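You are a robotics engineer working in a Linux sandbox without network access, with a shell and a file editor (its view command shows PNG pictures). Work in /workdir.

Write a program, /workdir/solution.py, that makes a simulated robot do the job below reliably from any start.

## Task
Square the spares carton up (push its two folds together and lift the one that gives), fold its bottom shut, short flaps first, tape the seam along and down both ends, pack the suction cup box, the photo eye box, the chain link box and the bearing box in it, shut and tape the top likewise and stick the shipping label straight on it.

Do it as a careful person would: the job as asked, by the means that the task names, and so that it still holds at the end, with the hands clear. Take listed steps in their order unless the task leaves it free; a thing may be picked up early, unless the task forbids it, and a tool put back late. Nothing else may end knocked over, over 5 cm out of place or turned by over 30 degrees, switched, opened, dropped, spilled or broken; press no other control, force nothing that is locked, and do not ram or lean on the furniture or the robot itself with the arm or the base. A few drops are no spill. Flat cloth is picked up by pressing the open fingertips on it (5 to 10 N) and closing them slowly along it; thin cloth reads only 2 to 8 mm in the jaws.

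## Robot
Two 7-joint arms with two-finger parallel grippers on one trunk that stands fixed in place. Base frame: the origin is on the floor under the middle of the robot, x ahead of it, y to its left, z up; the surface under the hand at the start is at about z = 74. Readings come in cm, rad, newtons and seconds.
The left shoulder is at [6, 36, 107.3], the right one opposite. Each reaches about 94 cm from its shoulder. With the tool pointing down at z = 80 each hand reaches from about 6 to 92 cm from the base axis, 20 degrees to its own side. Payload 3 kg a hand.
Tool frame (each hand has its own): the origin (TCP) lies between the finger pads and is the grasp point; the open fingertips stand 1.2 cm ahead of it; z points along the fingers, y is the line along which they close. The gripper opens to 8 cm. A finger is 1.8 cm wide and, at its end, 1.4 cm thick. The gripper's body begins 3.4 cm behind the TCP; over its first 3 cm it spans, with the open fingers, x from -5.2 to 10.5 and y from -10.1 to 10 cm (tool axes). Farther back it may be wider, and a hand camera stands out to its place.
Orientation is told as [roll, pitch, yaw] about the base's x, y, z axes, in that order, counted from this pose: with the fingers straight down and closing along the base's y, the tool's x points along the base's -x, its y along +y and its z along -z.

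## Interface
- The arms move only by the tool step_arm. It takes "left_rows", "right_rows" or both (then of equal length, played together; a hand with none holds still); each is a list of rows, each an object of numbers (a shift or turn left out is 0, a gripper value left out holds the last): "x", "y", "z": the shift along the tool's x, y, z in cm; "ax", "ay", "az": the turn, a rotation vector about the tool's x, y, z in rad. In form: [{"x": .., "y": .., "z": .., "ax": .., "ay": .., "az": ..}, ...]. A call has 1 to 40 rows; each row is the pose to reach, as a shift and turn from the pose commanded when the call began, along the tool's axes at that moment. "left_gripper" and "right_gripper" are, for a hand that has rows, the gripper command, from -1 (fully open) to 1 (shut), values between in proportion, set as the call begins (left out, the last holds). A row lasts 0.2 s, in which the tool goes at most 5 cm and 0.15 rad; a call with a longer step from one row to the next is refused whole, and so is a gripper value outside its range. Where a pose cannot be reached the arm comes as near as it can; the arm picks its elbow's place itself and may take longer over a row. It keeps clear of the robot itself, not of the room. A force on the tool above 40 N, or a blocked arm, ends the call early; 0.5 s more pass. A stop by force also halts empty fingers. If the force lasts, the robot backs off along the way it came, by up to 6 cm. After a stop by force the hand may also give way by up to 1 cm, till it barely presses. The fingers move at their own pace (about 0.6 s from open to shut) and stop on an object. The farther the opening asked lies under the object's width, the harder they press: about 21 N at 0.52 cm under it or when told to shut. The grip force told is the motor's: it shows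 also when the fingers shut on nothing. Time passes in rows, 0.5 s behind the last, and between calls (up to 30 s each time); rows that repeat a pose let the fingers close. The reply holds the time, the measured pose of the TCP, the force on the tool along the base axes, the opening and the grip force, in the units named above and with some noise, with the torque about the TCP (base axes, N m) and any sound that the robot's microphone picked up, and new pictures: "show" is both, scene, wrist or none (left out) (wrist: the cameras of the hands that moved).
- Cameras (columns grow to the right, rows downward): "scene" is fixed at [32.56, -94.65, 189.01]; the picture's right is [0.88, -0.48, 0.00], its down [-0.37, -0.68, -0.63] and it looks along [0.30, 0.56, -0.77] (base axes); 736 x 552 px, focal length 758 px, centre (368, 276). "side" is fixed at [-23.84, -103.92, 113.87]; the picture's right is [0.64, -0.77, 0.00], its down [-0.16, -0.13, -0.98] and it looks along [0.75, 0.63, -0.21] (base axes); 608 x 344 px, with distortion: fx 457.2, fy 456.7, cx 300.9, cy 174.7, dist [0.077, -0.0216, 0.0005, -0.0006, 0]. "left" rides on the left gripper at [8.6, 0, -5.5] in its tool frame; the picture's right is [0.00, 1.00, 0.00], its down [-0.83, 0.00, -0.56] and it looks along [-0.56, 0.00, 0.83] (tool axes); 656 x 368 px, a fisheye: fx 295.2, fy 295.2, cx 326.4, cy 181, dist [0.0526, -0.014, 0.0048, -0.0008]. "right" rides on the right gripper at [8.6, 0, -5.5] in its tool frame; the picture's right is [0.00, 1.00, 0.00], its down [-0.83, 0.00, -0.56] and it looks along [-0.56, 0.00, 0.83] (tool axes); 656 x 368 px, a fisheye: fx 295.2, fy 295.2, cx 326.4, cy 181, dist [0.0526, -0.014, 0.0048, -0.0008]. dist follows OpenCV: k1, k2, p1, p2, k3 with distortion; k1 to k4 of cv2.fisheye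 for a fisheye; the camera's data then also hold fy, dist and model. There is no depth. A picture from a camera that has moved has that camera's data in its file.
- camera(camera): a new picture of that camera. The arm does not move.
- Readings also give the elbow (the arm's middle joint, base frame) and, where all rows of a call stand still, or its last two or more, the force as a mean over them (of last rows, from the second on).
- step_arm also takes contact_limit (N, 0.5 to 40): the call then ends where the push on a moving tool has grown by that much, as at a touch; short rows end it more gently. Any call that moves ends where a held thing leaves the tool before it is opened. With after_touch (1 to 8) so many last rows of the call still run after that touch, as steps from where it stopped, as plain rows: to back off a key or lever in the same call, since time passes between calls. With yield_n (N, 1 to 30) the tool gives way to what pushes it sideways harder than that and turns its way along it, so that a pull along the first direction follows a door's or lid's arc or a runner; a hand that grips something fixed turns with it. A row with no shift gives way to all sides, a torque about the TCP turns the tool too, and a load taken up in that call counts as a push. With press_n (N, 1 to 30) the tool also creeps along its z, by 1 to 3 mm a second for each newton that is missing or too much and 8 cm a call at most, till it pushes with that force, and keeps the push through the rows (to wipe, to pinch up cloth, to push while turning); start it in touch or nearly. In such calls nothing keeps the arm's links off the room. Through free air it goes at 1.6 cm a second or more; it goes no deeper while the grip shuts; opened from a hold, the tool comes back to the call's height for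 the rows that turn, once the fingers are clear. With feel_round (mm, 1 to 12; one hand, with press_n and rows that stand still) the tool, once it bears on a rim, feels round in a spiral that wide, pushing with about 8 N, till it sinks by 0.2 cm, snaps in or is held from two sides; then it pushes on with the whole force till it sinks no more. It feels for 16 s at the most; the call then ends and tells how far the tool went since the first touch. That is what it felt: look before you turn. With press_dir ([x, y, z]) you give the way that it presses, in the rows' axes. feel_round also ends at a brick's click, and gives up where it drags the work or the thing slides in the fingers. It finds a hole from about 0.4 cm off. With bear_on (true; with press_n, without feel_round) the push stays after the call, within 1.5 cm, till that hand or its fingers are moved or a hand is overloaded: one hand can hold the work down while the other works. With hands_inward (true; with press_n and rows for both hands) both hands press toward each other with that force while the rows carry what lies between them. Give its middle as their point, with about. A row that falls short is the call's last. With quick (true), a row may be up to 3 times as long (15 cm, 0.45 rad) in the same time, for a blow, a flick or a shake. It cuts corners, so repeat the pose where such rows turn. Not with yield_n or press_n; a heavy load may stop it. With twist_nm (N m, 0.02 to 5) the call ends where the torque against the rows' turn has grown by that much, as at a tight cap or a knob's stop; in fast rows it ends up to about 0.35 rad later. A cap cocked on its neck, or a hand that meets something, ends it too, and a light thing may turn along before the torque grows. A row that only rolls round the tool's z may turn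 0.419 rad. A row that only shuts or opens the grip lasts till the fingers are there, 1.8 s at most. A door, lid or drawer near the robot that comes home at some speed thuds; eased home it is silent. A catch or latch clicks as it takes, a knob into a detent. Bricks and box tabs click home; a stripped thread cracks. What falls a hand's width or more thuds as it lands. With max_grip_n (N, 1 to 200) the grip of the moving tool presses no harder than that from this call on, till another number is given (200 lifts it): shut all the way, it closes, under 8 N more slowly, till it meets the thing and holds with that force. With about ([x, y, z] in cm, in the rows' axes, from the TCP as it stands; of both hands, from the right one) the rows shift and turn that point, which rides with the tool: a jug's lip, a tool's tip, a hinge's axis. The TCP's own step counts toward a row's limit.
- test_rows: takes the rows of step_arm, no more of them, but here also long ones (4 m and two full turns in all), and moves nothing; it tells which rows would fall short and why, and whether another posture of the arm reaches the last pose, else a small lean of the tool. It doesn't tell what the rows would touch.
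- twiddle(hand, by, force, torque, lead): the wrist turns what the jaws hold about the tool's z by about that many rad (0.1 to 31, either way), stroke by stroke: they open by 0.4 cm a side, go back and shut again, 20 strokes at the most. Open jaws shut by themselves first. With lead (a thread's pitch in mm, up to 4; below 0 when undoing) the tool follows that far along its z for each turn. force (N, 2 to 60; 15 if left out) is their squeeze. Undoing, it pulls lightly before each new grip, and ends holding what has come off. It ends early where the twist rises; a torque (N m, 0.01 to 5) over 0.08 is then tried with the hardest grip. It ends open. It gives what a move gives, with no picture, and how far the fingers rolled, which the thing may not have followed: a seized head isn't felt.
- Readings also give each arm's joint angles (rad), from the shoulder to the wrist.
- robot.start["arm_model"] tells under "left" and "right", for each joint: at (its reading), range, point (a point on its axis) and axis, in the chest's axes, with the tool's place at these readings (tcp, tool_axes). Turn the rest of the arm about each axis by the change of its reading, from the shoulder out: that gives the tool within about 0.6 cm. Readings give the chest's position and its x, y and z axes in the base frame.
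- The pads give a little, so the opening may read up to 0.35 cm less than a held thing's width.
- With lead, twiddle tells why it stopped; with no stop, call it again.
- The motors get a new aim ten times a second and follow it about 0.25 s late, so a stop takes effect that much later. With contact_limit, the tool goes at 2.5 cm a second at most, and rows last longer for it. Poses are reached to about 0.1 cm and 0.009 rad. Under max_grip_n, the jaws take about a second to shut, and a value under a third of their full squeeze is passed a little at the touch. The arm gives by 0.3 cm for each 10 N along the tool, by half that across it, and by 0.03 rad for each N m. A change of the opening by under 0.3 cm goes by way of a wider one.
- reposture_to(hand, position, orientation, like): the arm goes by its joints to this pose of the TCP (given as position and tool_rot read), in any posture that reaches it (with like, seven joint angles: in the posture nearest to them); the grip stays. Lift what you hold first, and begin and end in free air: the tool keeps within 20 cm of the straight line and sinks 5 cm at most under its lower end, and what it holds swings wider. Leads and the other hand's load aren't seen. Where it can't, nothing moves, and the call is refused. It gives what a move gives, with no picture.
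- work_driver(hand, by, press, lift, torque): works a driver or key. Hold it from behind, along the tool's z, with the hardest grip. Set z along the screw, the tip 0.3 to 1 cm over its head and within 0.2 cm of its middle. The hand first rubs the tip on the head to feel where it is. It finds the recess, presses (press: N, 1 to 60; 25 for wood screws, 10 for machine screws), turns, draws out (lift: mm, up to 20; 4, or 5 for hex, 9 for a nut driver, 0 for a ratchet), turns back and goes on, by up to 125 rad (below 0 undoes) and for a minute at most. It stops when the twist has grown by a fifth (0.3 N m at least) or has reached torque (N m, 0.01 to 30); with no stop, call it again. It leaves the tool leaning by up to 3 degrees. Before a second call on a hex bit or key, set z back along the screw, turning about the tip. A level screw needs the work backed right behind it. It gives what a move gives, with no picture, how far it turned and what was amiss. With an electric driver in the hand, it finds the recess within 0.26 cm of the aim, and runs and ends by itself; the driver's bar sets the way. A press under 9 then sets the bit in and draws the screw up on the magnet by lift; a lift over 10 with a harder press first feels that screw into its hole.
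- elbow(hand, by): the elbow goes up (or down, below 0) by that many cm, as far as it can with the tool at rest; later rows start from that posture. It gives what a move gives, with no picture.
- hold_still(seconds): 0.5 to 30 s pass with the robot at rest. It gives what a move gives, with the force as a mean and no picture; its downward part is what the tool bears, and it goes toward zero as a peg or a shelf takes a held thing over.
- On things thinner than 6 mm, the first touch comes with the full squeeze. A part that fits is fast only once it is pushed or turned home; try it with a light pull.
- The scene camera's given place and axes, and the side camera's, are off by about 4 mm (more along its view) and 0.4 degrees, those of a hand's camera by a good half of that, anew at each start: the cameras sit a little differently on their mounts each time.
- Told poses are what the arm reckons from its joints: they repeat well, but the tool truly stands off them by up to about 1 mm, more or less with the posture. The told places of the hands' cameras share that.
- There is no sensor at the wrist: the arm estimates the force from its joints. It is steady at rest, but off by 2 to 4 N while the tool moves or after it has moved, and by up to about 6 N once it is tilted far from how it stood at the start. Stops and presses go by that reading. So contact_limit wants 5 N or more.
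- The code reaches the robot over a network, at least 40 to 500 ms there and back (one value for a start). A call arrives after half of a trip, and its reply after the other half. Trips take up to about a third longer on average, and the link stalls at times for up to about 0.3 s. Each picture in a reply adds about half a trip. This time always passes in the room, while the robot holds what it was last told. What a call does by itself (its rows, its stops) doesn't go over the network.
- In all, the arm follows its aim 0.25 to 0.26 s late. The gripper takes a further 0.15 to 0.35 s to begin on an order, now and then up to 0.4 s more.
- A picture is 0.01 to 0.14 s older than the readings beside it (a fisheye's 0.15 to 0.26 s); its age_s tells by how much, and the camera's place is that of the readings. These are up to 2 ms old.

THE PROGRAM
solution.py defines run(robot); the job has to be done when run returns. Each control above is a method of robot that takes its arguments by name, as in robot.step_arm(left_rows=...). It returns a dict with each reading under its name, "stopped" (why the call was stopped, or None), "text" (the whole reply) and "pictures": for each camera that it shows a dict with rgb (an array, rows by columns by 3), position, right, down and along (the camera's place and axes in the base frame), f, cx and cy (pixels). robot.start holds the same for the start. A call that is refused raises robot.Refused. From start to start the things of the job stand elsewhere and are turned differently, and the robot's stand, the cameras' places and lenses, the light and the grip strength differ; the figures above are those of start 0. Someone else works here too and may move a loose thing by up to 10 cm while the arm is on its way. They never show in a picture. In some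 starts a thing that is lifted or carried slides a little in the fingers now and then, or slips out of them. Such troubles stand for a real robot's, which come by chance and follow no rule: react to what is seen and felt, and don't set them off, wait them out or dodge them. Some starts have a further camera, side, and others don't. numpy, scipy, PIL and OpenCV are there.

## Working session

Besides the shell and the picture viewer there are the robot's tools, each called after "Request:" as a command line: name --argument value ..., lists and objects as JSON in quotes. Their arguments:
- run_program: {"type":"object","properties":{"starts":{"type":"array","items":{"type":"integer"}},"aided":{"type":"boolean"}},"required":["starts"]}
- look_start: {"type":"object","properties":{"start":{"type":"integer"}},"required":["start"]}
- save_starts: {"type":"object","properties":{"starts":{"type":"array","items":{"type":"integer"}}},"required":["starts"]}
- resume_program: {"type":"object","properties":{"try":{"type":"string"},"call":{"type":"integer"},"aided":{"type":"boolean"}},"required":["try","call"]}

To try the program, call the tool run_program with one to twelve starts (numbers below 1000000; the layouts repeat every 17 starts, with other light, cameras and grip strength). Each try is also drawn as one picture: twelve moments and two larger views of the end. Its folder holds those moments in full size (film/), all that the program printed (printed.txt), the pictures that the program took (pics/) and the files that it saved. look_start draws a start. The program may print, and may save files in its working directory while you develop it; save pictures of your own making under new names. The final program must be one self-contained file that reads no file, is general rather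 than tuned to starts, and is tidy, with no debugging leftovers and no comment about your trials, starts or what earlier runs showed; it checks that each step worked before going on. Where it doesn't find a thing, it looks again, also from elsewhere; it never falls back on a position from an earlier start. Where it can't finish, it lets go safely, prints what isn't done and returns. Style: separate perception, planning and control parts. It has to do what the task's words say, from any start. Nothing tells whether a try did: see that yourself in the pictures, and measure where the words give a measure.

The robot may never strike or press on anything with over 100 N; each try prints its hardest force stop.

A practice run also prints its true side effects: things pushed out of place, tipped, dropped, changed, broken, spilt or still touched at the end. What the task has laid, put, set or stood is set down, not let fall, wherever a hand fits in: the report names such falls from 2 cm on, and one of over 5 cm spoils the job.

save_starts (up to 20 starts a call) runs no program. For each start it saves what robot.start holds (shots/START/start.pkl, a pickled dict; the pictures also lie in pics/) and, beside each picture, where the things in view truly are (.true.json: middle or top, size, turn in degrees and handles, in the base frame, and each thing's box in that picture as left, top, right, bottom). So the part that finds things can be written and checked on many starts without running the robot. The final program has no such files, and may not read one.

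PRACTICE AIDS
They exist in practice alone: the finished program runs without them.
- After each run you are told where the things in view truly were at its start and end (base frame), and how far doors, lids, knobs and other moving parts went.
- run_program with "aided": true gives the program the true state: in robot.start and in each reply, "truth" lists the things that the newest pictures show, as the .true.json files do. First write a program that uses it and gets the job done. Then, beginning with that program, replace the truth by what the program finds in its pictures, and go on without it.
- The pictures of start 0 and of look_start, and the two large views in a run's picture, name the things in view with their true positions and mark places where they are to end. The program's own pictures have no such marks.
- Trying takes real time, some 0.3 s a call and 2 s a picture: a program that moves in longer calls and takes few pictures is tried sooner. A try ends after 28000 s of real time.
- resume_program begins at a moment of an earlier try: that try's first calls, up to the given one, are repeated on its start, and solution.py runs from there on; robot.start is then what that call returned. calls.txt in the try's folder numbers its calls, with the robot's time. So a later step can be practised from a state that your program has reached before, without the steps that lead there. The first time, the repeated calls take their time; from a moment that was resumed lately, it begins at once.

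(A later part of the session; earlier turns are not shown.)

```bash
cd /workdir; cat dev/fold.py; cat dev/gun.py; cat dev/e.py
```

```text
def grips(c, a, th, s, up=0, fl=.08):
    d = Rz(a) @ [np.sin(th), -np.cos(th), 0]; n = np.cross([0, 0, 1], d); out = {}
    for h, k in (('left', 1), ('right', -1)):
        f = np.array([0, 0, np.cos(fl)]) + k * n * np.sin(fl)
        out[h] = (c + Rz(a) @ [0, 11 * k, 4.65] + k * .17 * n - k * s * d + (6 + up) * f, frame(-f, k * d))
    return out
def shorts(c, a, phi, rho, tilt, up=0):
    C = Rz(a); phi = rad(phi); out = {}
    for h, k in (('left', 1), ('right', -1)):
        R = Rx(rad(-k * tilt)) @ frame([0, 0, -1], [k, 0, 0]); y = R[:, 1] * np.sign(-k * R[1, 1])
        u = np.array([0, -k * np.sin(phi), np.cos(phi)]); n = np.array([0, k * np.cos(phi), np.sin(phi)])
        e = 5.4 if y @ n < 0 else 4.0
        p = np.array([3.2 * k, 11.17 * k, 4.65]) + rho * u + .17 * n - 4.7 * y - (e - 4.7) * (y @ n) * n - 1.2 * R[:, 2] + [0, 0, up]
        out[h] = (c + C @ p, C @ R)
    return out
def longs(c, a, phi, rho, tilt, up=0):
    C = Rz(a); phi = rad(phi); out = {}
    for h, k in (('left', 1), ('right', -1)):
        R = Ry(rad(k * tilt)) @ frame([0, 0, -1], [k, 0, 0])
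        u = np.array([-k * np.sin(phi), 0, np.cos(phi)]); n = np.array([k * np.cos(phi), 0, np.sin(phi)])
        p = np.array([7.67 * k, 0, 5.07]) + rho * u + (.17 + .9 * abs(R[:, 0] @ n)) * n - 1.2 * R[:, 2] + [0, 0, up]
        out[h] = (c + C @ p, C @ R)
    return out
def edge(c, a, h, phi, dl=0, up=0):
    k = 1 if h == 'left' else -1; C = Rz(a); tilt = np.interp(phi, [0, 50], [12, 30]); phi = rad(phi)
    R = Ry(rad(k * tilt)) @ frame([0, 0, -1], [k, 0, 0])
    u = np.array([-k * np.sin(phi), 0, np.cos(phi)]); n = np.array([k * np.cos(phi), 0, np.sin(phi)])
    s = np.interp(phi, rad([35, 80]), [0, 1])
    p = np.array([7.67 * k, 4 * k, 5.07]) + (7.5 - dl - .9 * s) * u + (.17 + s * .9 * abs(R[:, 0] @ n)) * n - (1.2 + up) * R[:, 2]
    return {h: (c + C @ p, C @ R)}
def ends(c, a, gap, up=0, tilt=16):
    C = Rz(a); out = {}
    for h, k in (('left', 1), ('right', -1)):
        R = Rx(rad(-k * tilt)) @ frame([0, 0, -1], [0, k, 0])
        out[h] = (c + C @ (np.array([0, k * (11.35 + gap), 3 + up]) - R @ [-.9, 0, 1.2]), C @ R)
    return out
def rollp(c, a, psi, tau, gap, up=0):
    """c: point on roll axis; psi roll about T; tau lean toward the camera side"""
    C = Rz(a) @ Ry(rad(psi)); out = {}; t = rad(tau)
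    for h, k in (('left', 1), ('right', -1)):
        R = frame([0, -k * np.cos(t), np.sin(t)], [0, -k * np.sin(t), -np.cos(t)])
        e = np.array([.9 * np.clip(tau / 4, -1, 1), 0, 1.2])
        out[h] = (c + C @ (np.array([0, k * (11.35 + gap), -e[0]]) - R @ e) + [0, 0, up], C @ R)
    return out
def backpinch(c, a, up=0):
    C = Rz(a); return c + C @ [7.67, 0, 5.07 + 4.7 + up], C @ frame([0, 0, -1], [0, 1, 0])
def flare(c, a, phi, up=0, rho=6):
    C = Rz(a); R = Ry(rad(-np.interp(phi, [30, 110], [30, 8]))) @ frame([0, 0, -1], [-1, 0, 0]); f = rad(phi)
    p = np.array([-7.67, 0, 5.07 + up]) + rho * np.array([-np.sin(f), 0, np.cos(f)]) + .17 * np.array([np.cos(f), 0, np.sin(f)])
    return c + C @ (p - R @ [.9, 0, 1.2]), C @ R
def lean(az, t): return Rz(rad(az)) @ Ry(rad(-t)) @ frame([0, 0, -1], [1, 0, 0])
def repose(b, h, P, like):
    b.last = b.r.reposture_to(hand=h, position=list(map(float, P[0])), orientation=rpy_of(P[1]).tolist(), like=like); b.cmd[h] = P; return b.last

be=rad(37); RG=frame([np.sin(be),0,-np.cos(be)],[-1,0,0]); pg=np.array([-7.2,-1.7,0]); ROL=np.array([14.15,-5.05,0])
RH=frame([np.sin(rad(41)),0,-np.cos(rad(41))],[-1,0,0])
def gun(roller,T,p):
    p = rad(p); x=-np.array([0,0,np.cos(p)])-T*np.sin(p); G=frame(np.cross([0,0,1],T),x)
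    return roller+G@(pg-ROL), G@RH
def gs(r):
    g = thing(r, 'red tape gun')
    return f"F{r['right_force']} M{r['right_moment']} g{r['right_finger_gap']} " + (f"G{g['centre']} y{g['yaw']} t{g['tilt']}" if g else '')
class Gun:
    def __init__(s, b, T, st): s.b, s.T, s.st = b, T, np.array(st, float); s.o = np.zeros(3)
    def pose(s, st): return gun(s.o + st[0] * s.T + [0, 0, st[1]], s.T, st[2])
    def to(s, *st, v=.6, w=4, **kw):
        st = np.array(st, float); d = st - s.st; n = int(np.ceil(max(1, np.hypot(d[0], d[1]) / v, abs(d[2]) / w)))
        r = sweep(s.b, lambda t: dict(right=s.pose(s.st + d * t)), n, **kw); s.st = st
        if r['stopped']:
            e = s.b.cmd['right'][0] - s.pose(st)[0]; s.st = st + [e @ s.T, e[2], 0]
        return r
    def rep(s, tag='', cam='left'):
        r = s.b.hold('right', 2); r['truth'] = s.b.r.camera(camera=cam)['truth']; print(tag, s.st.round(1), gs(r), [t for t in r['truth'] if 'tape' in t['name'] and 'gun' not in t['name']] or ''); return r
    def true(s, r):
        g = thing(r, 'red tape gun')
        if not g: return ''
        p, R = s.b.pose('right'); d = np.array(g['centre']) - p
        e = np.array(g['centre']) - s.o; h = (np.array(g['handles'][0]) - s.o) if 'handles' in g else p - s.o
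        k = np.array([-9.35, -1.75]) if 'handles' in g else pg[:2]
        a = np.arctan2((h - e) @ s.T, (h - e)[2]) - np.arctan2(-k[1], -k[0])
        ro = np.array([e @ s.T, e[2]]) + 14.15 * np.array([-np.sin(a), -np.cos(a)]) - 5.05 * np.array([-np.cos(a), np.sin(a)])
        return f"true{ro.round(1)} p{np.degrees(a):.0f}"
    def short(s, cam='scene'):
        r = s.b.hold('right', 2); f = np.array(r['right_mean force']); m = np.array(r['right_moment']) @ np.cross([0, 0, 1], s.T)
        print(s.st.round(1), f"Fs{f @ s.T:.1f} Fz{f[2]:.1f} M{m:.2f} g{r['right_finger_gap']} L{r['left_force']}", s.true(s.b.r.camera(camera=cam)) if cam else ''); return r
def sw(r, h='right'):
    k = 1 if h == 'right' else -1; q = r[h + '_joint angles']; S = np.array([6, -36., 107.3])
    R = Rz(q[0]) @ Ry(q[1]); p3 = S + R @ [0, 0, 31.6]; R = R @ Rz(q[2]); e = p3 + R @ [8.25, 0, 0]; R = R @ Ry(q[3]); w = e + R @ [-8.25, 0, 38.4]
    u = unit(w - S); up = unit(np.array([0, 0, 1.]) - u * u[2])
    return f"sw{np.degrees(np.arctan2((e - S) @ np.cross(u, up), (e - S) @ up)):.0f} W{w.round(0)} {Q(r, h)}"
def lhold(o, A, s, lean, up):
    R = Rz(A) @ Rx(rad(-lean)) @ frame([0, 0, -1], [0, 1, 0])
    return o + Rz(A) @ [0, s, up] - R @ [.9, 0, 1.2], R
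BOX = {'chain': ([61.4, 20.9], 42, 2.6), 'photo': ([76.2, 8.7], 68, 3.0), 'suction': ([63.1, 12.6], 5, 3.6), 'bearing': ([90.1, -10.8], 54, 3.4)}
def run(robot):
    b = Bot(robot); c = np.array([66.2, -15.05, 0]); A = rad(57); C = Rz(A); TH = 20
    def P(n, s, z, rho, th=TH): return c + C @ [n, s, z], C @ Rx(rad(rho)) @ lean(180, th)
    def rep(tag):
        r = robot.camera(camera='scene'); t = thing(r, 'spares carton inside')
        if t: print(tag, b.last['left_force'], 'carton', (C.T @ (t['top'] - c)).round(2)[:2], t['yaw'], [(x['name'][:4], (C.T @ (x['centre'] - c)).round(1).tolist(), x['yaw'], x['tilt']) for x in r['truth'] if x['name'].endswith('box') and np.linalg.norm((x['centre'] - c)[:2]) < 13])
    def pick(h, n, az, th=TH):
        p = np.r_[BOX[n][0], 74 + BOX[n][2] - .1]; R = lean(az, th)
        b.go(**{h: (p + [0, 0, 22], R), h + '_gripper': -.8}); b.go(**{h: (p + [0, 0, 4], R)}); b.go(**{h: (p, R)}, v=1); b.hold(h, 3, **{h + '_gripper': 1}); r = b.go(**{h: (p + [0, 0, 21], R)}, v=2); print(r[h + '_finger_gap'], r[h + '_force'])
    for n, az, k in (('chain', 42, 1), ('photo', 68, -1)):
        pick('left', n, az)
        b.go(left=P(-2.7, 1.9 * k, 98, 18 * k), v=3); b.go(left=P(-2.7, 1.9 * k, 84, 18 * k), v=2); rep('in')
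        b.go(left=P(-2.7, 1.9 * k, 78.5, 18 * k), v=1); rep('down')
        b.hold('left', 3, left_gripper=-.45); b.go(left=P(-2.7, 1.9 * k, 82.5, 18 * k), v=1); rep('free')
        b.go(left=P(-2.7, -.9 * k, 81.5, -6 * k), left_gripper=1); b.go(left=P(-2.7, -.9 * k, 78.1, -6 * k), v=1); rep('beside')
        b.go(left=P(-2.7, .2 * k, 77.9, 0), v=.3)
        for g in (.5, 0, -.5, -1): b.hold('left', 1, left_gripper=g)
        rep('pushed'); b.hold('left', 1, left_gripper=-.5); b.go(left=P(-2.7, 0, 98, 0), v=2)
    pick('left', 'suction', 5)
    b.go(left=P(-2.7, 0, 98, 0), v=3); b.go(left=P(-2.7, 0, 84, 0), v=2); b.go(left=P(-2.7, 0, 78, 0), v=1); b.hold('left', 3, left_gripper=-.5); rep('suction')
    for i in range(2):
        b.go(left=P(-5, 0, 78.4, 0), v=1); b.hold('left', 3, left_gripper=1); b.go(left=P(-2.7, 0, 78.5, 0), v=.6); b.hold('left', 2, left_gripper=-.5); rep('shift')
    b.go(left=P(-2.7, 0, 100, 0), v=2, show='wrist'); b.go(left=(np.array([55, 25, 105.]), b.cmd['left'][1])); rep('end')
```

```bash
cd /workdir; cat dev/kin.py; cat dev/fake.py; cat dev/t4.py; cat dev/coll.py
```

```text
import numpy as np
from base import *
LO = np.array([-2.862, -1.728, -2.862, 0.105, -2.862, -0.576, -3.648]); HI = np.array([2.862, 1.728, 2.862, 3.037, 2.862, 3.124, 2.077])
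SH = np.array([6., -36, 107.3]); MIR = np.diag([1., -1, 1])
def fk(q, hand='right', pts=False):
    R = Rz(q[0]) @ Ry(q[1]); p3 = SH + R @ [0, 0, 31.6]
    R = R @ Rz(q[2]); e = p3 + R @ [8.25, 0, 0]
    R = R @ Ry(q[3]); p4 = e + R @ [-8.25, 0, 0]; w = p4 + R @ [0, 0, 38.4]
    R5 = R @ Rz(q[4]); R6 = R5 @ Ry(q[5]); p7 = w + R6 @ [-8.8, 0, 0]
    R = R6 @ Rz(q[6]); p = p7 + R @ [0, 0, 20.7]
    P = np.array([SH, p3, e, p4, w, p7, p])
    if hand == 'left': P = P @ MIR; R = MIR @ R @ MIR
    return (P, R) if pts else (P[-1], R)
def ik_all(p, R, hand='right', n=200):
    """all solutions over a q7 sweep: returns q (m,7), wrist (m,3), elbow (m,3)"""
    p = np.array(p, float)
    if hand == 'left': p = MIR @ p; R = MIR @ R @ MIR
    q7 = np.linspace(LO[6], HI[6], n)
    x6 = np.cos(q7)[:, None] * R[:, 0] - np.sin(q7)[:, None] * R[:, 1]; z = R[:, 2]; y6 = np.cross(z, x6)
    W = p - 20.7 * z + 8.8 * x6; d = W - SH; D = np.linalg.norm(d, axis=1); u = d / D[:, None]
    a, b = np.hypot(31.6, 8.25), np.hypot(38.4, 8.25); al, be = np.arctan2(8.25, 31.6), np.arctan2(8.25, 38.4)
    out = []
    with np.errstate(invalid='ignore'):
        q4 = np.pi - np.arccos((a * a + b * b - D * D) / (2 * a * b)) + al + be
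        sx = 8.25 * np.cos(q4) - 31.6 * np.sin(q4) - 8.25; sz = 8.25 * np.sin(q4) + 31.6 * np.cos(q4) + 38.4
        A, B = u @ z, -(u * x6).sum(1)
        for s in (1, -1):
            q6 = np.arctan2(B, A) + s * np.arccos(sz / D / np.hypot(A, B))
            q6 = (q6 + 1.8) % (2 * np.pi) - 1.8
            z5 = np.cos(q6)[:, None] * z - np.sin(q6)[:, None] * x6; x5 = np.cross(y6, z5)
            x4 = (d - sz[:, None] * z5) / sx[:, None]; y4 = np.cross(z5, x4)
            q5 = np.arctan2((x5 * y4).sum(1), (x5 * x4).sum(1))
            z3 = np.cos(q4)[:, None] * z5 - np.sin(q4)[:, None] * x4; x3 = np.cross(y4, z3)
            for t in (1, -1):
                q2 = t * np.arccos(np.clip(z3[:, 2], -1, 1)); q1 = np.arctan2(t * z3[:, 1], t * z3[:, 0])
                y2 = np.c_[-np.sin(q1), np.cos(q1), 0 * q1]; x2 = np.cross(y2, z3)
                q3 = np.arctan2((x3 * y2).sum(1), (x3 * x2).sum(1))
                Q = np.c_[q1, q2, q3, q4, q5, q6, q7]
                ok = np.all((Q >= LO) & (Q <= HI), 1)
                out.append(np.c_[Q, W, SH + 31.6 * z3 + 8.25 * x3][ok])
    o = np.vstack(out); M = MIR if hand == 'left' else np.eye(3)
    return o[:, :7], o[:, 7:10] @ M, o[:, 10:] @ M
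def margin(p, R, hand='right'):
    """best joint-limit margin (rad) among elbow-up solutions, -1 if none"""
    Q, W, E = ik_all(p, R, hand)
    if not len(Q): return -1, None
    lo = LO.copy(); lo[3] = 0.467
    m = np.minimum(Q - lo, HI - Q).min(1); m[E[:, 2] < 92] -= 5
    i = m.argmax(); return max(m[i], -.5), Q[i]
if __name__ == '__main__':
    import pickle
    for r in pickle.load(open('/workdir/runs/003_start9/log.pkl', 'rb'))[::2]:
        for h in ('right', 'left'):
            q = np.array(r[h + '_joint angles']); p, R = fk(q, h)
            Q, W, E = ik_all(p, R, h, 2000)
            print(h, np.round(p - r[h + '_position'], 2), np.round(rpy_of(R) - r[h + '_tool_rot'], 3), len(Q), np.abs(Q - q).max(1).min() if len(Q) else None)
"""kinematic stand-in for the robot: reports reach, joint margins, arm-arm distance per call"""
import numpy as np, traceback
from scipy.spatial.transform import Rotation as Rot
from kin import LO, HI, SH, MIR
from base import rpy_of, rot_of
def rz(a): c, s = np.cos(a), np.sin(a); return np.array([[c, -s, 0], [s, c, 0], [0, 0, 1]])
def ry(a): c, s = np.cos(a), np.sin(a); return np.array([[c, 0, s], [0, 1, 0], [-s, 0, c]])
def chain(q):
    R1 = rz(q[0]); R2 = R1 @ ry(q[1]); p3 = SH + 31.6 * R2[:, 2]; R3 = R2 @ rz(q[2]); e = p3 + 8.25 * R3[:, 0]
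    R4 = R3 @ ry(q[3]); p4 = e - 8.25 * R4[:, 0]; w = p4 + 38.4 * R4[:, 2]; R5 = R4 @ rz(q[4]); R6 = R5 @ ry(q[5]); p7 = w - 8.8 * R6[:, 0]
    R = R6 @ rz(q[6]); p = p7 + 20.7 * R[:, 2]
    A = np.array([[0, 0, 1], R1[:, 1], R2[:, 2], R3[:, 1], R4[:, 2], R5[:, 1], R6[:, 2]]); O = np.array([SH, SH, p3, e, w, w, p7])
    return p, R, np.vstack([np.cross(A, p - O).T / 30, A.T]), np.array([SH, p3, e, p4, w, p7, p - 4 * R[:, 2]])
lo = LO + .01; lo[3] = .5; hi = HI - .01
def ik(q, p, R):
    q = q.copy()
    for it in range(25):
        p0, R0, J, _ = chain(q); e = np.r_[(p - p0) / 30, Rot.from_matrix(R @ R0.T).as_rotvec()]
        if it > 2 and np.abs(e).max() < 1e-4: break
        Jp = J.T @ np.linalg.inv(J @ J.T + 1e-4 * np.eye(6))
        g = np.maximum(0, .45 - (q - lo)) - np.maximum(0, .45 - (hi - q)); g[3] = 0
        d = Jp @ e + (np.eye(7) - Jp @ J) @ g * (.4 if it < 12 else 0)
        q = np.clip(q + d * min(1, .2 / np.abs(d).max()), lo, hi)
    return q, np.abs(e).max()
def dense(P): return np.vstack([np.linspace(P[i], P[i + 1], 8) for i in range(len(P) - 1)])
class Fake:
    class Refused(Exception): pass
    def __init__(s, ql=(.18, .25, .1, 1.75, -.03, 1.15, .29), qr=(-.03, -.06, .01, 2.39, 0, .81, -.02), verbose=True):
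        s.q = {'left': np.array(ql), 'right': np.array(qr)}; s.t = 0; s.verbose = verbose; s.cmd = {h: s.pose(h) for h in s.q}; s.start = s.reply(); s.worst = [9, 0, 99, 0]
    def M(s, h): return MIR if h == 'left' else np.eye(3)
    def pose(s, h): p, R = chain(s.q[h])[:2]; M = s.M(h); return M @ p, M @ R @ M
    def reply(s):
        r = dict(clock=round(s.t, 1), stopped=None, text='', pictures={}, truth=[])
        for h in s.q:
            p, R = s.cmd[h]
            r.update({h + '_position': p, h + '_tool_rot': rpy_of(R), h + '_force': [0, 0, 0], h + '_moment': [0, 0, 0], h + '_mean force': [0, 0, 0], h + '_finger_gap': 0, h + '_joint angles': s.q[h]})
        return r
    def camera(s, camera): return s.reply()
    def hold_still(s, seconds): return s.reply()
    def step_arm(s, **kw):
        hs = [h for h in s.q if kw.get(h + '_rows')]; c0 = dict(s.cmd); info = {h: [9, 0, 0, 0, 0] for h in hs}; dist = 99
        for i in range(len(kw[hs[0] + '_rows'])):
            s.t += .2
            for h in hs:
                r = kw[h + '_rows'][i]; p0, R0 = c0[h]; M = s.M(h)
                p = p0 + R0 @ [r['x'], r['y'], r['z']]; R = R0 @ Rot.from_rotvec([r['ax'], r['ay'], r['az']]).as_matrix()
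                q, e = ik(s.q[h], M @ p, M @ R @ M); f = info[h]; f[4] = max(f[4], np.abs(q - s.q[h]).max()); s.q[h] = q; s.cmd[h] = (p, R)
                m = np.minimum(q - LO, HI - q)
                if m.min() < f[0]: f[:2] = m.min(), m.argmin() + 1
                f[2] = max(f[2], np.linalg.norm(chain(q)[3][4] - SH)); f[3] = max(f[3], e)
            A, B = (dense(chain(s.q[h])[3]) @ s.M(h) for h in s.q); dist = min(dist, np.linalg.norm(A[:, None] - B, axis=2).min())
        s.t += .7
        where = [f for f in traceback.extract_stack() if f.name not in ('go', 'play', 'hold', 'sweep', 'step_arm', 'to', 'move', 'follow', '_call')][-1]
        for f in info.values(): s.worst = [min(s.worst[0], f[0]), max(s.worst[1], f[2]), min(s.worst[2], dist), max(s.worst[3], f[3])]
        bad = dist < 13 or any(f[0] < .25 or f[2] > 70.5 or f[3] > .003 or f[4] > .45 for f in info.values())
        if s.verbose > 1 or (bad and s.verbose):
            print(f'  [{where.name}:{where.lineno}] d{dist:.0f}', *(f"{h[0]} m{f[0]:.2f}(q{f[1]}) w{f[2]:.1f} dq{f[4]:.2f}" + (f' FAIL{f[3] * 30:.1f}' if f[3] > .003 else '') + (f' {s.q[h].round(1)}' if s.verbose > 2 else '') for h, f in info.items()))
        return s.reply()
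from coll import *
import fake, sys
exec(open('/workdir/solution.py').read())
class FK(fake.Fake):
    def elbow(s, hand, by):
        q = s.q[hand]; p, R = fake.chain(q)[:2]; z = fake.chain(q)[3][2][2] + by
        for i in range(200):
            n = np.linalg.svd(fake.chain(q)[2])[2][-1] * .03; e = lambda q: abs(fake.chain(q)[3][2][2] - z)
            q2 = min((q + n, q - n), key=e)
            if e(q2) >= e(q) - 1e-3 or marg(q2) < .02: break
            q = fake.ik(q2, p, R)[0]
        s.q[hand] = q; return s.reply()
    def reposture_to(s, hand, position, orientation, like):
        q = ik_all(np.array(position), rot_of(orientation), hand, 400)[0]; s.q[hand] = q[np.linalg.norm(q - like, axis=1).argmin()]; s.cmd[hand] = s.pose(hand); return s.reply()
exec(sys.argv[1])
"""sphere-cloud collision model and local IK for offline planning"""
import numpy as np
from base import *
from kin import LO, HI, SH, MIR, ik_all
from fake import chain, ik
def seg(a, b, r, n): return np.c_[np.linspace(a, b, n), np.full(n, r)]
HAND = np.vstack([seg([0, -8.2, -5.4], [0, 8.2, -5.4], 2.2, 9), seg([0, -8.2, -8.8], [0, 8.2, -8.8], 2.2, 9), [[-3.6, 0, -6.1, 2.1], [9.45, 0, -6.5, 2.3]], seg([3, 0, -10], [9, 0, -8], 1, 4), seg([0, 0, -14], [0, 0, -24], 4.7, 4)])
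def fingers(g): return np.vstack([seg([0, k * (g / 2 + .7), .4], [0, k * (g / 2 + .7), -3], .9, 3) for k in (1, -1)])
GUN = np.vstack([seg([-14, -1.7, 0], [-3, -1.7, 0], 1.7, 7), [[3.6 + 3 * np.cos(a), .9 + 3 * np.sin(a), 0, 2.7] for a in np.arange(8) * np.pi / 4], seg([14.15, -5.05, -2], [14.15, -5.05, 1.6], 1.2, 4), seg([8, -2, -2.3], [13, -4, -2.3], .8, 4)])
def place(S, p, R): return np.c_[S[:, :3] @ R.T + p, S[:, 3]]
def cloud(h, q, gap=8):
    p, R, _, P = chain(q); M = MIR if h == 'left' else np.eye(3); P = P @ M
    arm = np.vstack([seg(P[0] - [0, 0, 30], P[0], 8.5, 4), seg(P[0], P[1], 6.5, 6), seg(P[2], P[3], 7, 2), seg(P[3], P[4], 6, 8), seg(P[4], P[5], 5.5, 2)])
    return np.vstack([arm, place(np.vstack([HAND, fingers(gap)]), M @ p, M @ R @ M)])
def dist(A, B): return (np.linalg.norm(A[:, None, :3] - B[:, :3], axis=2) - A[:, None, 3] - B[:, 3]).min()
def solve(h, q, p, R):
    M = MIR if h == 'left' else np.eye(3); return ik(q, M @ p, M @ R @ M)
def marg(q): return np.minimum(q - LO, HI - q).min(-1)
def best(h, p, R):
    q, W, E = ik_all(p, R, h)
    if not len(q): return None
    s = np.minimum(marg(q), .6) - .25 * np.abs(q[:, 2]) - .1 * np.abs(q[:, 0]); return q[s.argmax()]
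def track(h, poses, q=None):
    q = best(h, *poses[0]) if q is None else q
    if q is None: return None
    out = []
    for p, R in poses:
        q, e = solve(h, q, p, R)
        if e > .003: return None
        out.append(q)
    return np.array(out)
def reach(q): return np.linalg.norm(chain(q)[3][4] - SH)
```

```bash
cd /workdir; cat dev/exp1.py; echo ------; for r in 014 024; do echo "=== $r"; awk '/^def run/{f=1} f' runs/${r}_start11/solution.py; done; echo ======; cat dev/e035.py; echo ======; cat dev/e037.py; echo ======; cat dev/e038.py
```

```text
def square(b, robot):
    t = thing(robot.start, 'spares carton')
    c = np.array(t['centre'][:2] + [74.]); Y = Rz(rad(t['yaw'] + 90))
    P = lambda *v: c + Y @ v
    b.go(right=(P(0, -7.5, 4), Y @ Rz(rad(90)) @ DOWN))
    r = b.hold('right', 10, press_n=12); h = b.cmd['right'][0][2] - 74
    c = np.array([63, -20, 74.]); Y = np.eye(3); RR = Rz(rad(90)) @ DOWN
    r = b.go(right=(P(0, -7.5, h), RR), v=.7, w=.04, press_n=12)
    r = b.go(right=(P(0, -7.5, 12), RR), show='wrist'); print(state(r))
    t = thing(r, 'spares carton')
    c = np.array(t['centre'][:2] + [74.]); Y = Rz(rad(t['yaw'] + 90))
    RL = lambda t: Y @ Rz(rad(-90)) @ Ry(rad(-t)) @ DOWN
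    RR = Y @ RR
    cor = np.array([-.9, 0, 1.2])
    L = lambda y, z, t=0: (P(0, y, z) - RL(t) @ cor, RL(t)); R = lambda y, z: (P(0, y, z) - RR @ cor, RR)
    b.go(left=L(12, 10), right=R(-27, 10), left_gripper=.3, right_gripper=.3)
    b.go(left=L(11.5, .3, 6), right=R(-26.6, .25), v=1.5)
    pd = [float(v) for v in RR.T @ Y @ [0, 1, 0]]
    r = b.hold('right', 8, press_n=10, press_dir=pd)
    r = b.hold('right', 5, press_n=26, press_dir=pd); p1 = b.pose('right')[0]
    r = b.go(right=(b.cmd['right'][0] + [0, 0, 2.5], RR), v=.2, press_n=26, press_dir=pd)
    r = b.go(right=(b.cmd['right'][0] + [0, 0, 3.5], RR), v=.25, press_n=10, press_dir=pd); print(F(r), b.pose('right')[0] - p1)
    y0 = (Y.T @ (b.pose('right')[0] + RR @ cor - c))[1] + 15 * np.cos(rad(26))
    def arc(t):
        a = rad(mix(26, 82, t))
        return dict(right=R(y0 - 15 * np.cos(a) - min(1, 5 * t) * .3, 15 * np.sin(a) - .35 - 1.8 * t), left=L(11.5, .3 + 1.5 * t, 6 + 22 * min(1, 1.2 * t)))
    r = sweep(b, arc, 24, show='scene'); print(F(r), state(r))
    def back(t):
        a = rad(mix(82, 36, t)); return dict(right=R(y0 - 15 * np.cos(a) - .3 - t, 15 * np.sin(a) - 2.15 + t))
    r = sweep(b, back, 12)
    r = b.go(left=L(15, 20, 10), right=R(-28.5, 20), show='scene'); print(F(r), state(r))
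    return r

def pinch(c, C, th, fl, back=0, rr=6.2):
    d = np.array([np.cos(th), np.sin(th), 0]); n = np.array([np.sin(th), -np.cos(th), 0]); out = {}
    for h, s in (('left', -1), ('right', 1)):
        f = np.array([0, 0, np.cos(fl)]) + s * n * np.sin(fl)
        out[h] = (c + C @ (np.array([s * 10.85, 0, 4.65]) + (rr + back) * f), frame(-C @ f, C @ d))
    return out
def sweep(b, fn, n, **kw):
    ps = [fn(k / n) for k in range(1, n + 1)]
    return b.play({h: [p[h] for p in ps] for h in ps[0]}, **kw)
def mix(a, b, t): return a + (b - a) * t

def stand(b, r):
    t = thing(r, 'spares carton'); w = thing(r, 'spares carton back wall'); th = rad(180 - w['now'])
    Y = Rz(rad(t['yaw'] + 90)); c = (np.array(t['centre']) + w['centre']) / 2
    C0 = np.column_stack([[0, -1, 0], [0, 0, 1], [-1, 0, 0]]); C = Y @ C0
    r = b.go(**pinch(c + [0, 0, 12], C, th, 0, 8), left_gripper=.33, right_gripper=.33)
    r = b.go(**pinch(c, C, th, 0, 5), v=2)
    r = b.go(**pinch(c, C, th, 0, 0), v=1, show='scene'); print(F(r), state(r), r['left_joint angles'], r['right_joint angles'])
    r = b.hold('both', 4, left_gripper=1, right_gripper=1); print(F(r), r['left_finger_gap'], r['right_finger_gap'])
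    c1 = np.array([c[0], c[1], 90.]); fl = rad(15)
    r = sweep(b, lambda t: pinch(mix(c, c1, t), C, th, fl * t), 10)
    r = sweep(b, lambda t: pinch(c1, C, mix(th, rad(90), t), fl), 12, show='scene'); print(F(r), state(r), r['left_moment'], r['right_moment'])
    c2 = np.array([65, -17, 90.])
    r = sweep(b, lambda t: pinch(mix(c1, c2, t), Ry(rad(90) * t) @ C0, rad(90), fl), 16, show='scene'); print(F(r), state(r))
    C = Ry(rad(90)) @ C0; c3 = np.array([65, -17, 87.2])
    r = b.go(**pinch(c3, C, rad(90), fl), v=.7); print(F(r), r['left_joint angles'], r['right_joint angles'])
    return c3, C
------
=== 014
def run(robot):
    b = Bot(robot)
    if 'left_position' not in robot.start: b.last = robot.hold_still(seconds=.5)
    b.cmd = {h: b.pose(h) for h in ('left', 'right')}
    r = b.go(left=(b.cmd['left'][0] + [0, 8, 25], DOWN), right=(b.cmd['right'][0] + [0, -2, 20], DOWN), show='scene'); print(state(r))
    w = thing(r, 'spares carton back wall'); cw = np.array(w['centre']); Y = Rz(rad(thing(r, 'spares carton')['yaw'] + 90))
    G = Rz(rad(35)) @ frame([1, 0, 0], [0, 1, 0]); g = np.array([-11.3, -6, 0])
    at = lambda c, C, back=0, tilt=0: (c + C @ (g + [-back, 0, 0]), C @ Ry(rad(tilt)) @ G)
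    r = b.go(right=at(cw + [0, 0, 12], Y, 5, 25), right_gripper=0.2); print(Q(r, 'right'))
    r = b.go(right=at(cw, Y, 4, 22), v=2); print(Q(r, 'right'))
    r = b.go(right=at(cw, Y, 0, 22), v=1, show='scene'); print(Q(r, 'right'), state(r))
    r = b.hold('right', 4, right_gripper=1, show='scene'); print(r['right_finger_gap'], F(r), r['right_moment'], state(r))
    p0 = b.cmd['right'][0]
    def f(t):
        return dict(right=(mix(p0, np.array([62, -30, 102.]), t), Ry(rad(mix(22, 90, t))) @ G))
    r = sweep(b, f, 16, show='scene'); print(Q(r, 'right'), F(r), r['right_moment'], state(r))
    r = b.go(right=(np.array([62, -30, 74 + 12.6 + 11.3]), b.cmd['right'][1]), v=.7, show='scene'); print(F(r), state(r))
    r = b.hold('right', 3, right_gripper=0)
    r = b.go(right=(b.cmd['right'][0] + [0, 0, 8], b.cmd['right'][1]), show='both'); print(F(r), state(r))
=== 024
def run(robot):
    b = Bot(robot); c = np.array([65.3, -14.1, 86.6]); A = rad(58); C = Rz(A)
    RR = C @ frame([0, 0, -1], [-1, 0, 0]); mid = lambda up: (c + C @ [-4.7, 0, 4.82 + 1.2 + up], RR)
    b.go(left=(b.cmd['left'][0] + [0, 14, 0], b.cmd['left'][1]), left_gripper=.5)
    r = b.go(**edge(c, A, 'left', -1, 0, 3), right=mid(10))
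    r = b.go(**edge(c, A, 'left', -1, 0, .5), right=mid(-.3), v=1)
    def fold(h):
        r = b.go(**edge(c, A, h, -1, .4), v=.2); print(F(r))
        for p0, p1 in ((-1, 20), (20, 45), (45, 90)):
            r = sweep(b, lambda t: edge(c, A, h, mix(p0, p1, t), .4), 8, show='scene'); print(F(r), state(r))
    fold('left')
    r = b.go(right=mid(10), v=1.5); b.go(**edge(c, A, 'right', -1, 0, 1), right_gripper=.5)
    fold('right')
    RL = C @ Rx(rad(-20)) @ frame([0, 0, -1], [0, 1, 0]); hold = lambda up: (c + C @ [0, 3, 5.25 + 1.45 + up], RL)
    b.go(**edge(c, A, 'left', 20, 0, 3), v=1.5)
    r = b.go(**edge(c, A, 'right', 20, 0, 3), v=1.5, show='scene'); print(F(r), state(r))
    b.go(right=(np.array([70, -50, 100.]), Ry(rad(-25)) @ DOWN))
    b.go(left=hold(8), left_gripper=-1)
    r = b.go(left=hold(0), v=.6, show='both'); print(F(r), state(r), Q(r, 'left'))
======
def run(robot):
    b = Bot(robot); o = np.array([66.1, -16.0, 91.85]); A = rad(30); C = Rz(A); T = C[:, 1]
    b.cmd['left'] = lhold(o, A, 5, 25, -.8)
    g = Gun(b, T, [-16, -5, -45]); g.o = o
    g.to(-13, -4.5, -55); g.short(None); g.to(-11.5, -3.8, -55, v=.2); g.short()
    g.to(-11.5, -2, -55, v=.3); g.short()
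    r = g.to(-11.5, .7, -55, v=.3); g.short(); print(sw(r))
    g.to(-12.8, -.7, -55, v=.3); g.short(None)
    g.to(-12.6, 1.4, -30); g.to(-10.7, 1.6, 9); g.short()
    g.to(-10.7, .9, 9, v=.2); g.short(None)
    g.to(-4, .9, 9, v=.4); g.short()
    b.go(left=lhold(o, A, 5, 25, 8), v=1.5); b.go(left=(np.array([48, 45, 120.]), b.cmd['left'][1]))
    r = robot.elbow(hand='right', by=-20); print(sw(r)); b.last = r
    g.to(10.8, .9, 9, v=.6); g.short(None)
    g.to(10.8, 1.7, 9); g.to(12.8, 1.6, 70); r = g.to(13, -.6, 85); print(sw(r)); g.short()
    b.go(left=(np.array([62, 18, 122.]), b.cmd['left'][1])); b.go(left=lhold(o, A, 0, 15, 16)); r = b.go(left=lhold(o, A, 0, 15, -.7), v=1.5); print(sw(r, 'left'))
    g.to(12.2, -.6, 85, v=.2); g.short()
    g.to(12.2, -5.5, 85, v=.3); g.short(); robot.camera(camera='side')
    g.to(12.8, -5.5, 85, v=.3)
    b.go(left=lhold(o, A, 0, 15, 16)); b.go(left=(np.array([62, 18, 122.]), b.cmd['left'][1])); b.go(left=(np.array([48, 45, 120.]), b.cmd['left'][1])); b.heard = ''
    for p in (60, 52, 48, 44, 40, 36, 32, 28, 20):
        g.to(12.9 + max(0, 46 - p) * .05, -5.5, p, v=.3); g.short(None)
        if 'snap' in b.heard: break
    robot.camera(camera='side')
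    g.to(17, -5, 50); g.short(None); g.to(17, 15, 20); g.short(); robot.camera(camera='left'); robot.camera(camera='side')
======
def run(robot):
    b = Bot(robot); c = np.array([66.4, -16.5, 86.6]); A = rad(30)
    G = Rz(rad(4)); cg = np.array([86.3, -56.2, 76.9])
    g = Gun(b, Rz(A)[:, 1], [17, 15, 20]); g.o = np.array([66.1, -16.0, 91.85]); r = g.to(-12, 12, -10, v=2); print(sw(r))
    r = robot.reposture_to(hand='right', position=(cg + G @ pg + [0, 0, 32]).tolist(), orientation=rpy_of(G @ RH).tolist(), like=[-.2, .4, -.1, 1.7, .5, .5, -.8]); b.last = r; b.cmd['right'] = b.pose('right'); print(sw(r), r['clock'])
    b.go(right=(cg + G @ pg + [0, 0, 2], G @ RH), v=2); r = b.go(right=(cg + G @ pg, G @ RG), v=.4); print(F(r))
    b.hold('right', 3, right_gripper=-1); r = b.go(right=(cg + G @ pg + [-5, 0, 25], G @ RG), v=3); print(sw(r), sw(r, 'left'))
    m = c + [0, 0, 1.0]
    P = rollp(m, A, 0, -60, 2, 14)
    for h in P:
        r = robot.reposture_to(hand=h, position=P[h][0].tolist(), orientation=rpy_of(P[h][1]).tolist(), like=[0, .7, 0, 1.5, 0, 1, -1.5 if h == 'left' else -1.5]); b.last = r; b.cmd[h] = P[h]; print(sw(r, h))
    b.go(**rollp(m, A, 0, -50, 1.5), v=2); r = b.go(**rollp(m, A, 0, -50, -.3), v=.4); print(F(r))
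    m1 = np.array([62, -14, 96.]); A1 = rad(5)
    r = sweep(b, lambda t: rollp(mix(m, m1, t), mix(A, A1, t), 0, mix(-50, -15, t), -.3), 12); print(F(r)); snap(b)
    r = sweep(b, lambda t: rollp(m1, A1, SG * 180 * t, mix(-15, 20, t), -.3), 30); print(F(r), sw(r), sw(r, 'left')); snap(b)
    m2 = np.array([66, -15, 78.3])
    r = sweep(b, lambda t: rollp(mix(m1, m2 + [0, 0, 1], t), A1, 180, 20, -.3), 12); print(F(r), sw(r), sw(r, 'left')); snap(b)
    r = b.go(**rollp(m2, A1, 180, 20, -.3), v=.3); print(F(r))
    b.go(**rollp(m2, A1, 180, 20, 3), v=.7); r = b.go(**rollp(m2, A1, 180, 20, 6, 22), v=3); snap(b)
SG = 1
======
def run(robot):
    b = Bot(robot); c = np.array([66.15, -14.9, 79.25]); A = rad(4.4); Q9 = rad(90)
    P = grips(c, A, Q9, 0, 14)
    repose(b, 'left', P['left'], [.5, .8, 0, 1.3, 0, 1, .8]); repose(b, 'right', P['right'], [0, .6, 0, 1.5, 0, 1, -.8])
    b.go(**grips(c, A, Q9, 0, 0), v=2, left_gripper=-.2, right_gripper=-.2); r = b.hold('both', 3, left_gripper=1, right_gripper=1); print(F(r), r['left_finger_gap'], r['right_finger_gap'])
    c1 = np.array([66, -15, 79.25]); A1 = rad(57)
    r = sweep(b, lambda t: grips(mix(c, c1, t) + [0, 0, min(.6, 6 * t, 6 - 6 * t)], mix(A, A1, t), Q9, 0), 14); c, A = c1, A1
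    b.hold('both', 2, left_gripper=.3, right_gripper=.3); b.go(**grips(c, A, Q9, 0, 8), v=3); snap(b)
    b.go(right=flare(c, A, 60, 14), right_gripper=-1); b.go(left=backpinch(c, A, 9)); b.go(left=backpinch(c, A), v=1.5); b.hold('left', 3, left_gripper=1)
    b.go(right=flare(c, A, -12, 5)); b.go(right=flare(c, A, -12), v=1.5); snap(b)
    p0 = -12
    for p in (40, 90, 115, 128):
        r = sweep(b, lambda t: dict(right=flare(c, A, mix(p0, p, t))), (p - p0) // 5); p0 = p; snap(b, tag=p)
    b.hold('right', 8)
    r = sweep(b, lambda t: dict(right=flare(c, A, mix(128, 60, t))), 10); b.go(right=flare(c, A, 60, 16)); b.hold('left', 2, left_gripper=.3); b.go(left=backpinch(c, A, 12))
    b.go(right=(np.array([60, -55, 108.]), b.cmd['right'][1])); snap(b)
```

```bash
cd /workdir; for r in 017 021 022 023; do echo "=== $r"; awk '/^def run/{f=1} f' runs/${r}_start11/solution.py; done; for r in 032 033 036; do echo "=== $r"; awk '/^def run/{f=1} f' runs/${r}_start11/solution.py; done; tail -3 runs/038_start11/calls.txt | cut -c1-300; ls runs/038_start11 runs/038_start11/pics | head -40
```

```text
=== 017
def run(robot):
    b = Bot(robot); r = look(b); c, a, th = tube(r); print(c, a, th)
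    s = 1.2
    r = b.go(**grips(c, a, th, s, 8), left_gripper=.55, right_gripper=.55); print(Q(r, 'left'), Q(r, 'right'))
    r = b.go(**grips(c, a, th, s, 0), v=1)
    r = b.hold('both', 3, left_gripper=1, right_gripper=1); print(r['left_finger_gap'], r['right_finger_gap'])
    c1 = np.array([64, -14, 87.6])
    for T, A, s1 in ((120, -40, 1), (140, -50, 1), (160, -60, 1)):
        r = sweep(b, lambda t: grips(mix(c, c1, min(1, 3 * t)), mix(a, rad(A), t), mix(th, rad(T), t), s), 16, show='scene')
        print(T, F(r), r['left_moment'], r['right_moment'], state(r))
        for Tb in np.linspace(T, T - 50, 3)[1:]:
            r = b.go(**grips(c1, rad(A), rad(Tb), s)); print('   ', Tb, F(r), r['left_moment'][2], r['right_moment'][2])
        c = c1 - [0, 0, .9]
        b.go(**grips(c, rad(A), rad(Tb), s), v=.5)
        b.hold('both', 3, left_gripper=0, right_gripper=0)
        r = b.go(**grips(c, rad(A), rad(Tb), s, 5), v=1, show='scene'); print('free', state(r))
        if T == 160: break
        c, a, th = tube(r); s = s1
        b.go(**grips(c, a, th, s, 5)); b.go(**grips(c, a, th, s, 0), v=1)
        r = b.hold('both', 3, left_gripper=1, right_gripper=1)
=== 021
def run(robot):
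    b = Bot(robot); c, a, th = tube(look(b))
    p, R = b.cmd['right']; c1 = np.array([67, -17, 86.7]); D = Rz(rad(20) - a)
    b.go(right=(c1 + D @ (p - c) + [0, 0, 2], D @ R), v=2); r = b.go(right=(c1 + D @ (p - c), D @ R), v=.6)
    b.hold('right', 3, right_gripper=.7); b.go(right=(b.cmd['right'][0] + [0, 0, 7], D @ R), v=2)
    c, a, th = tube(look(b)); s = 1.2
    r = b.go(**grips(c, a, th, s, 6), left_gripper=.55, right_gripper=.55) if 0 else None
    b.go(left=(np.array([60, 0, 108.]), frame([0, 0, -1], [0, 1, 0])))
    r = b.go(**grips(c, a, th, s, 5), left_gripper=.55, right_gripper=.55); print(Q(r, 'left'), Q(r, 'right'))
    b.go(**grips(c, a, th, s), v=1); b.hold('both', 3, left_gripper=1, right_gripper=1)
    c1 = np.array([68, -13, 87.4]); A = rad(75)
    r = sweep(b, lambda t: grips(mix(c, c1, min(1, 3 * t)), mix(a, A - .3, t), mix(th, rad(137), t), s), 24); b.hold('both', 10)
    r = sweep(b, lambda t: grips(c1, mix(A - .3, A, t), rad(mix(137, 90, t)), s), 8); c = c1 - [0, 0, .7]
    b.go(**grips(c, A, rad(90), s), v=.4); b.hold('both', 3, left_gripper=.2, right_gripper=.2)
    r = b.go(**grips(c, A, rad(90), s, 4), v=1, show='scene'); print('free', state(r)); c[2] = 86.6
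    r = b.go(**shorts(c, A, -15, 5.5, 8, 5), left_gripper=-1, right_gripper=-1); print(Q(r, 'left'), Q(r, 'right'))
    b.go(**shorts(c, A, -15, 5.5, 8), v=1.5)
    r = sweep(b, lambda t: shorts(c, A, mix(-15, 128, t), mix(5.5, 3.3, t), mix(8, 0, t * t)), 24); r = b.hold('both', 5, show='scene'); print(F(r), state(r))
    r = b.go(**shorts(c, A, 128, 3.3, 5, 14), v=2, show='scene'); print(F(r), state(r))
    b.go(left=(b.cmd['left'][0] + [0, 14, 0], b.cmd['left'][1]), right=(b.cmd['right'][0] + [-5, -14, 0], b.cmd['right'][1]))
    r = b.go(**longs(c, A, -15, 5.8, 5, 5)); print(Q(r, 'left'), Q(r, 'right'))
    b.go(**longs(c, A, -15, 5.8, 5), v=1.5)
    for p0, p1 in ((-15, 45), (45, 88)):
        r = sweep(b, lambda t: longs(c, A, mix(p0, p1, t), np.interp(mix(p0, p1, t), [0, 90], [5.8, 4.3]), np.interp(mix(p0, p1, t), [-15, 50], [5, 25])), 10, show='scene'); print(F(r), state(r))
    b.hold('both', 10)
    r = b.go(**longs(c, A, 30, 4.3, 25, 7), v=1.5, show='both'); print(F(r), state(r))
=== 022
def run(robot):
    b = Bot(robot); c0 = np.array([68, -13, 87.4]); c1 = np.array([65, -14, 87.4]); A = rad(60); s = 1.2
    r = sweep(b, lambda t: grips(mix(c0, c1, t), mix(rad(75) - .3, A, t), rad(mix(137, 90, t)), s), 8); c = c1 - [0, 0, .7]
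    b.go(**grips(c, A, rad(90), s), v=.4); b.hold('both', 3, left_gripper=.2, right_gripper=.2)
    r = b.go(**grips(c, A, rad(90), s, 4), v=1, show='scene'); print('free', state(r)); c[2] = 86.6
    r = b.go(**shorts(c, A, -15, 5.5, 4, 5), left_gripper=-1, right_gripper=-1); print(Q(r, 'left'), Q(r, 'right'))
    b.go(**shorts(c, A, -15, 5.5, 4), v=1.5)
    r = sweep(b, lambda t: shorts(c, A, mix(-15, 128, t), mix(5.5, 3.3, t), mix(4, 0, t * t)), 24); r = b.hold('both', 5, show='scene'); print(F(r), state(r))
    r = b.go(**shorts(c, A, 128, 3.3, 5, 14), v=2, show='scene'); print(F(r), state(r))
    b.go(left=(b.cmd['left'][0] + [0, 14, 0], b.cmd['left'][1]), right=(b.cmd['right'][0] + [-5, -14, 0], b.cmd['right'][1]))
    r = b.go(**longs(c, A, -15, 5.8, 5, 5)); print(Q(r, 'left'), Q(r, 'right'))
    b.go(**longs(c, A, -15, 5.8, 5), v=1.5)
    for p0, p1 in ((-15, 45), (45, 88)):
        r = sweep(b, lambda t: longs(c, A, mix(p0, p1, t), np.interp(mix(p0, p1, t), [0, 90], [5.8, 4.3]), np.interp(mix(p0, p1, t), [-15, 50], [5, 25])), 10, show='scene'); print(F(r), state(r))
    b.hold('both', 10)
    r = b.go(**longs(c, A, 30, 4.3, 25, 7), v=1.5, show='both'); print(F(r), state(r))
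=== 023
def run(robot):
    b = Bot(robot); c = np.array([65.3, -14.1, 86.6]); A = rad(58); C = Rz(A)
    RR = C @ frame([0, 0, -1], [-1, 0, 0]); mid = lambda up: (c + C @ [-3.5, 0, 4.82 + 1.2 + up], RR)
    L = lambda h, phi, up=0: {h: longs(c, A, phi, np.interp(phi, [0, 90], [5.8, 4.3]), np.interp(phi, [-15, 50], [8, 20]), up)[h]}
    b.go(left=(b.cmd['left'][0] + [0, 14, 0], b.cmd['left'][1]))
    r = b.go(**L('left', -15, 5), right=mid(10))
    r = b.go(**L('left', -15), right=mid(-.3), v=1, show='both'); print(F(r), state(r))
    r = sweep(b, lambda t: L('left', mix(-15, 35, t)), 8, show='scene'); print(F(r), state(r))
    r = b.go(right=mid(9), v=1.5); b.go(**L('right', -15, 4))
    r = sweep(b, lambda t: dict(L('left', mix(35, 88, t)), **L('right', -15, 4 - 4 * t)), 8, show='scene'); print(F(r), state(r))
    r = sweep(b, lambda t: L('right', mix(-15, 88, t)), 14, show='scene'); print(F(r), state(r))
    r = b.go(**L('left', 93), **L('right', 93)); r = b.hold('both', 10, show='scene'); print(F(r), state(r))
    r = b.go(**longs(c, A, 30, 4.3, 20, 7), v=1.5, show='both'); print(F(r), state(r))
    r = b.go(right=(np.array([80, -55, 100.]), Ry(rad(-25)) @ DOWN), show='wrist'); print(thing(r, 'red tape gun'))
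=== 032
def run(robot):
    b = Bot(robot); c = np.array([68.6, -15.9, 86.6]); A = rad(15); C = Rz(A); T = C @ [0, 1, 0]
    b.guess('left'); print(sw(b.last))
    b.go(left=(b.cmd['left'][0] + [0, 0, 10], b.cmd['left'][1]), v=2); b.go(left=(np.array([50, 50, 110.]), b.cmd['left'][1]))
    g = Gun(b, T, [-18, -4.5, -55]); g.o = c + [0, 0, 5.25]
    r = g.to(-18, 8, -40, v=2, w=6); print(sw(r))
    p, R = g.pose(g.st)
    r = robot.reposture_to(hand='right', position=p.tolist(), orientation=rpy_of(R).tolist(), like=[-1.5, 1.0, 1.5, 2.2, -.2, .2, -3.3]); print(r['text'][:300]); b.last = r; print(sw(r)); b.cmd['right'] = b.pose('right')
    for st in ((-18, -4.5, -40), (-18, 8, -40), (-11, 8, -35), (-6, 8, -20), (0, 8, 0), (6, 8, 25), (11, 8, 50), (15, 8, 70), (15, -6, 70), (15, -6, 40), (15, 10, 40)):
        r = g.to(*st, v=.6); print(st, sw(r))
=== 033
def run(robot):
    b = Bot(robot); c = np.array([64.95, -14.45, 86.6]); A = rad(59)
    b.guess('left')
    b.go(left=(b.cmd['left'][0] + [0, 0, 10], b.cmd['left'][1]), v=1.5)
    b.go(**ends(c, A, 1.5, 8)); b.go(**ends(c, A, 1.5, 0), v=2); r = b.go(**ends(c, A, -.25, 0), v=.4); print(F(r))
    c1 = np.array([65.6, -16.2, 86.6]); A1 = rad(30)
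    r = sweep(b, lambda t: ends(mix(c, c1, t) + [0, 0, min(.6, 6 * t, 6 - 6 * t)], mix(A, A1, t), -.25), 14); print(F(r))
    b.go(**ends(c1, A1, 2, 0), v=.5); r = b.go(**ends(c1, A1, 3, 16), v=2)
    r = look(b); print(state(r)); c, A, _ = tube(r); C = Rz(A); print(c); o = c + [0, 0, 5.25]
    b.go(right=(np.array([70, -50, 100.]), Ry(rad(-25)) @ DOWN))
    b.go(left=lhold(o, A, 5, 25, 8)); r = b.go(left=lhold(o, A, 5, 25, -.8), v=.6); print(F(r))
    G = Rz(rad(4)); cg = np.array([86.3, -56.2, 76.9]); T = C @ [0, 1, 0]
    b.go(right=(cg + G @ pg + [0, 0, 8], G @ RG), right_gripper=-.3)
    b.go(right=(cg + G @ pg, G @ RG), v=1.5); b.hold('right', 4, right_gripper=1)
    b.go(right=(cg + G @ pg + [0, 0, 22], G @ RG), v=2)
    g = Gun(b, T, [-16, -5, -45]); g.o = o; r = b.go(right=g.pose(g.st), v=2, w=.1); print(sw(r))
    g.short()
=== 036
def run(robot):
    b = Bot(robot); o = np.array([66.1, -16.0, 91.85]); A = rad(30); C = Rz(A); T = C[:, 1]
    b.cmd['left'] = lhold(o, A, 5, 25, -.8)
    g = Gun(b, T, [-16, -5, -45]); g.o = o
    g.to(-13, -4.5, -58); g.to(-11.5, -3.8, -58, v=.2); g.short(None)
    for z in (-2.5, -1, 0, 1.1): g.to(-11.5, z, -58, v=.3); g.short(None)
    g.to(-12.8, -.7, -58, v=.3); g.short(None)
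    g.to(-12.6, 1.6, -30); g.to(-10.2, 1.9, 7)
    g.to(-10.2, 1, 7, v=.2); g.short(None)
    g.to(-4, 1, 7, v=.4); g.short(None); b.heard = ''
    g.to(-4, 1.5, 7); g.to(-4, 1.5, -40)
    for z, p in ((1.2, -45), (.8, -48), (.4, -52), (0, -54), (-.4, -56)):
        g.to(-4.3, z, p, v=.2); g.short()
        if 'snap' in b.heard: break
    g.to(-4, 2, -40); g.to(-4, 2, 7); g.to(-4, 1, 7, v=.2); g.short(None); b.heard = ''
    for z in range(4, 24, 2):
        g.to(-4, z, 0); g.short(None)
        if 'snap' in b.heard: break
    robot.camera(camera='scene')
198 430.6 s step_arm
199 432.8 s step_arm
200 432.9 s camera
runs/038_start11:
calls.txt
film
film.png
pics
printed.txt
solution.py

runs/038_start11/pics:
226_scene.json
226_scene.png
233_scene.json
233_scene.png
235_scene.json
235_scene.png
237_scene.json
237_scene.png
239_scene.json
239_scene.png
241_scene.json
241_scene.png
248_scene.json
248_scene.png
```

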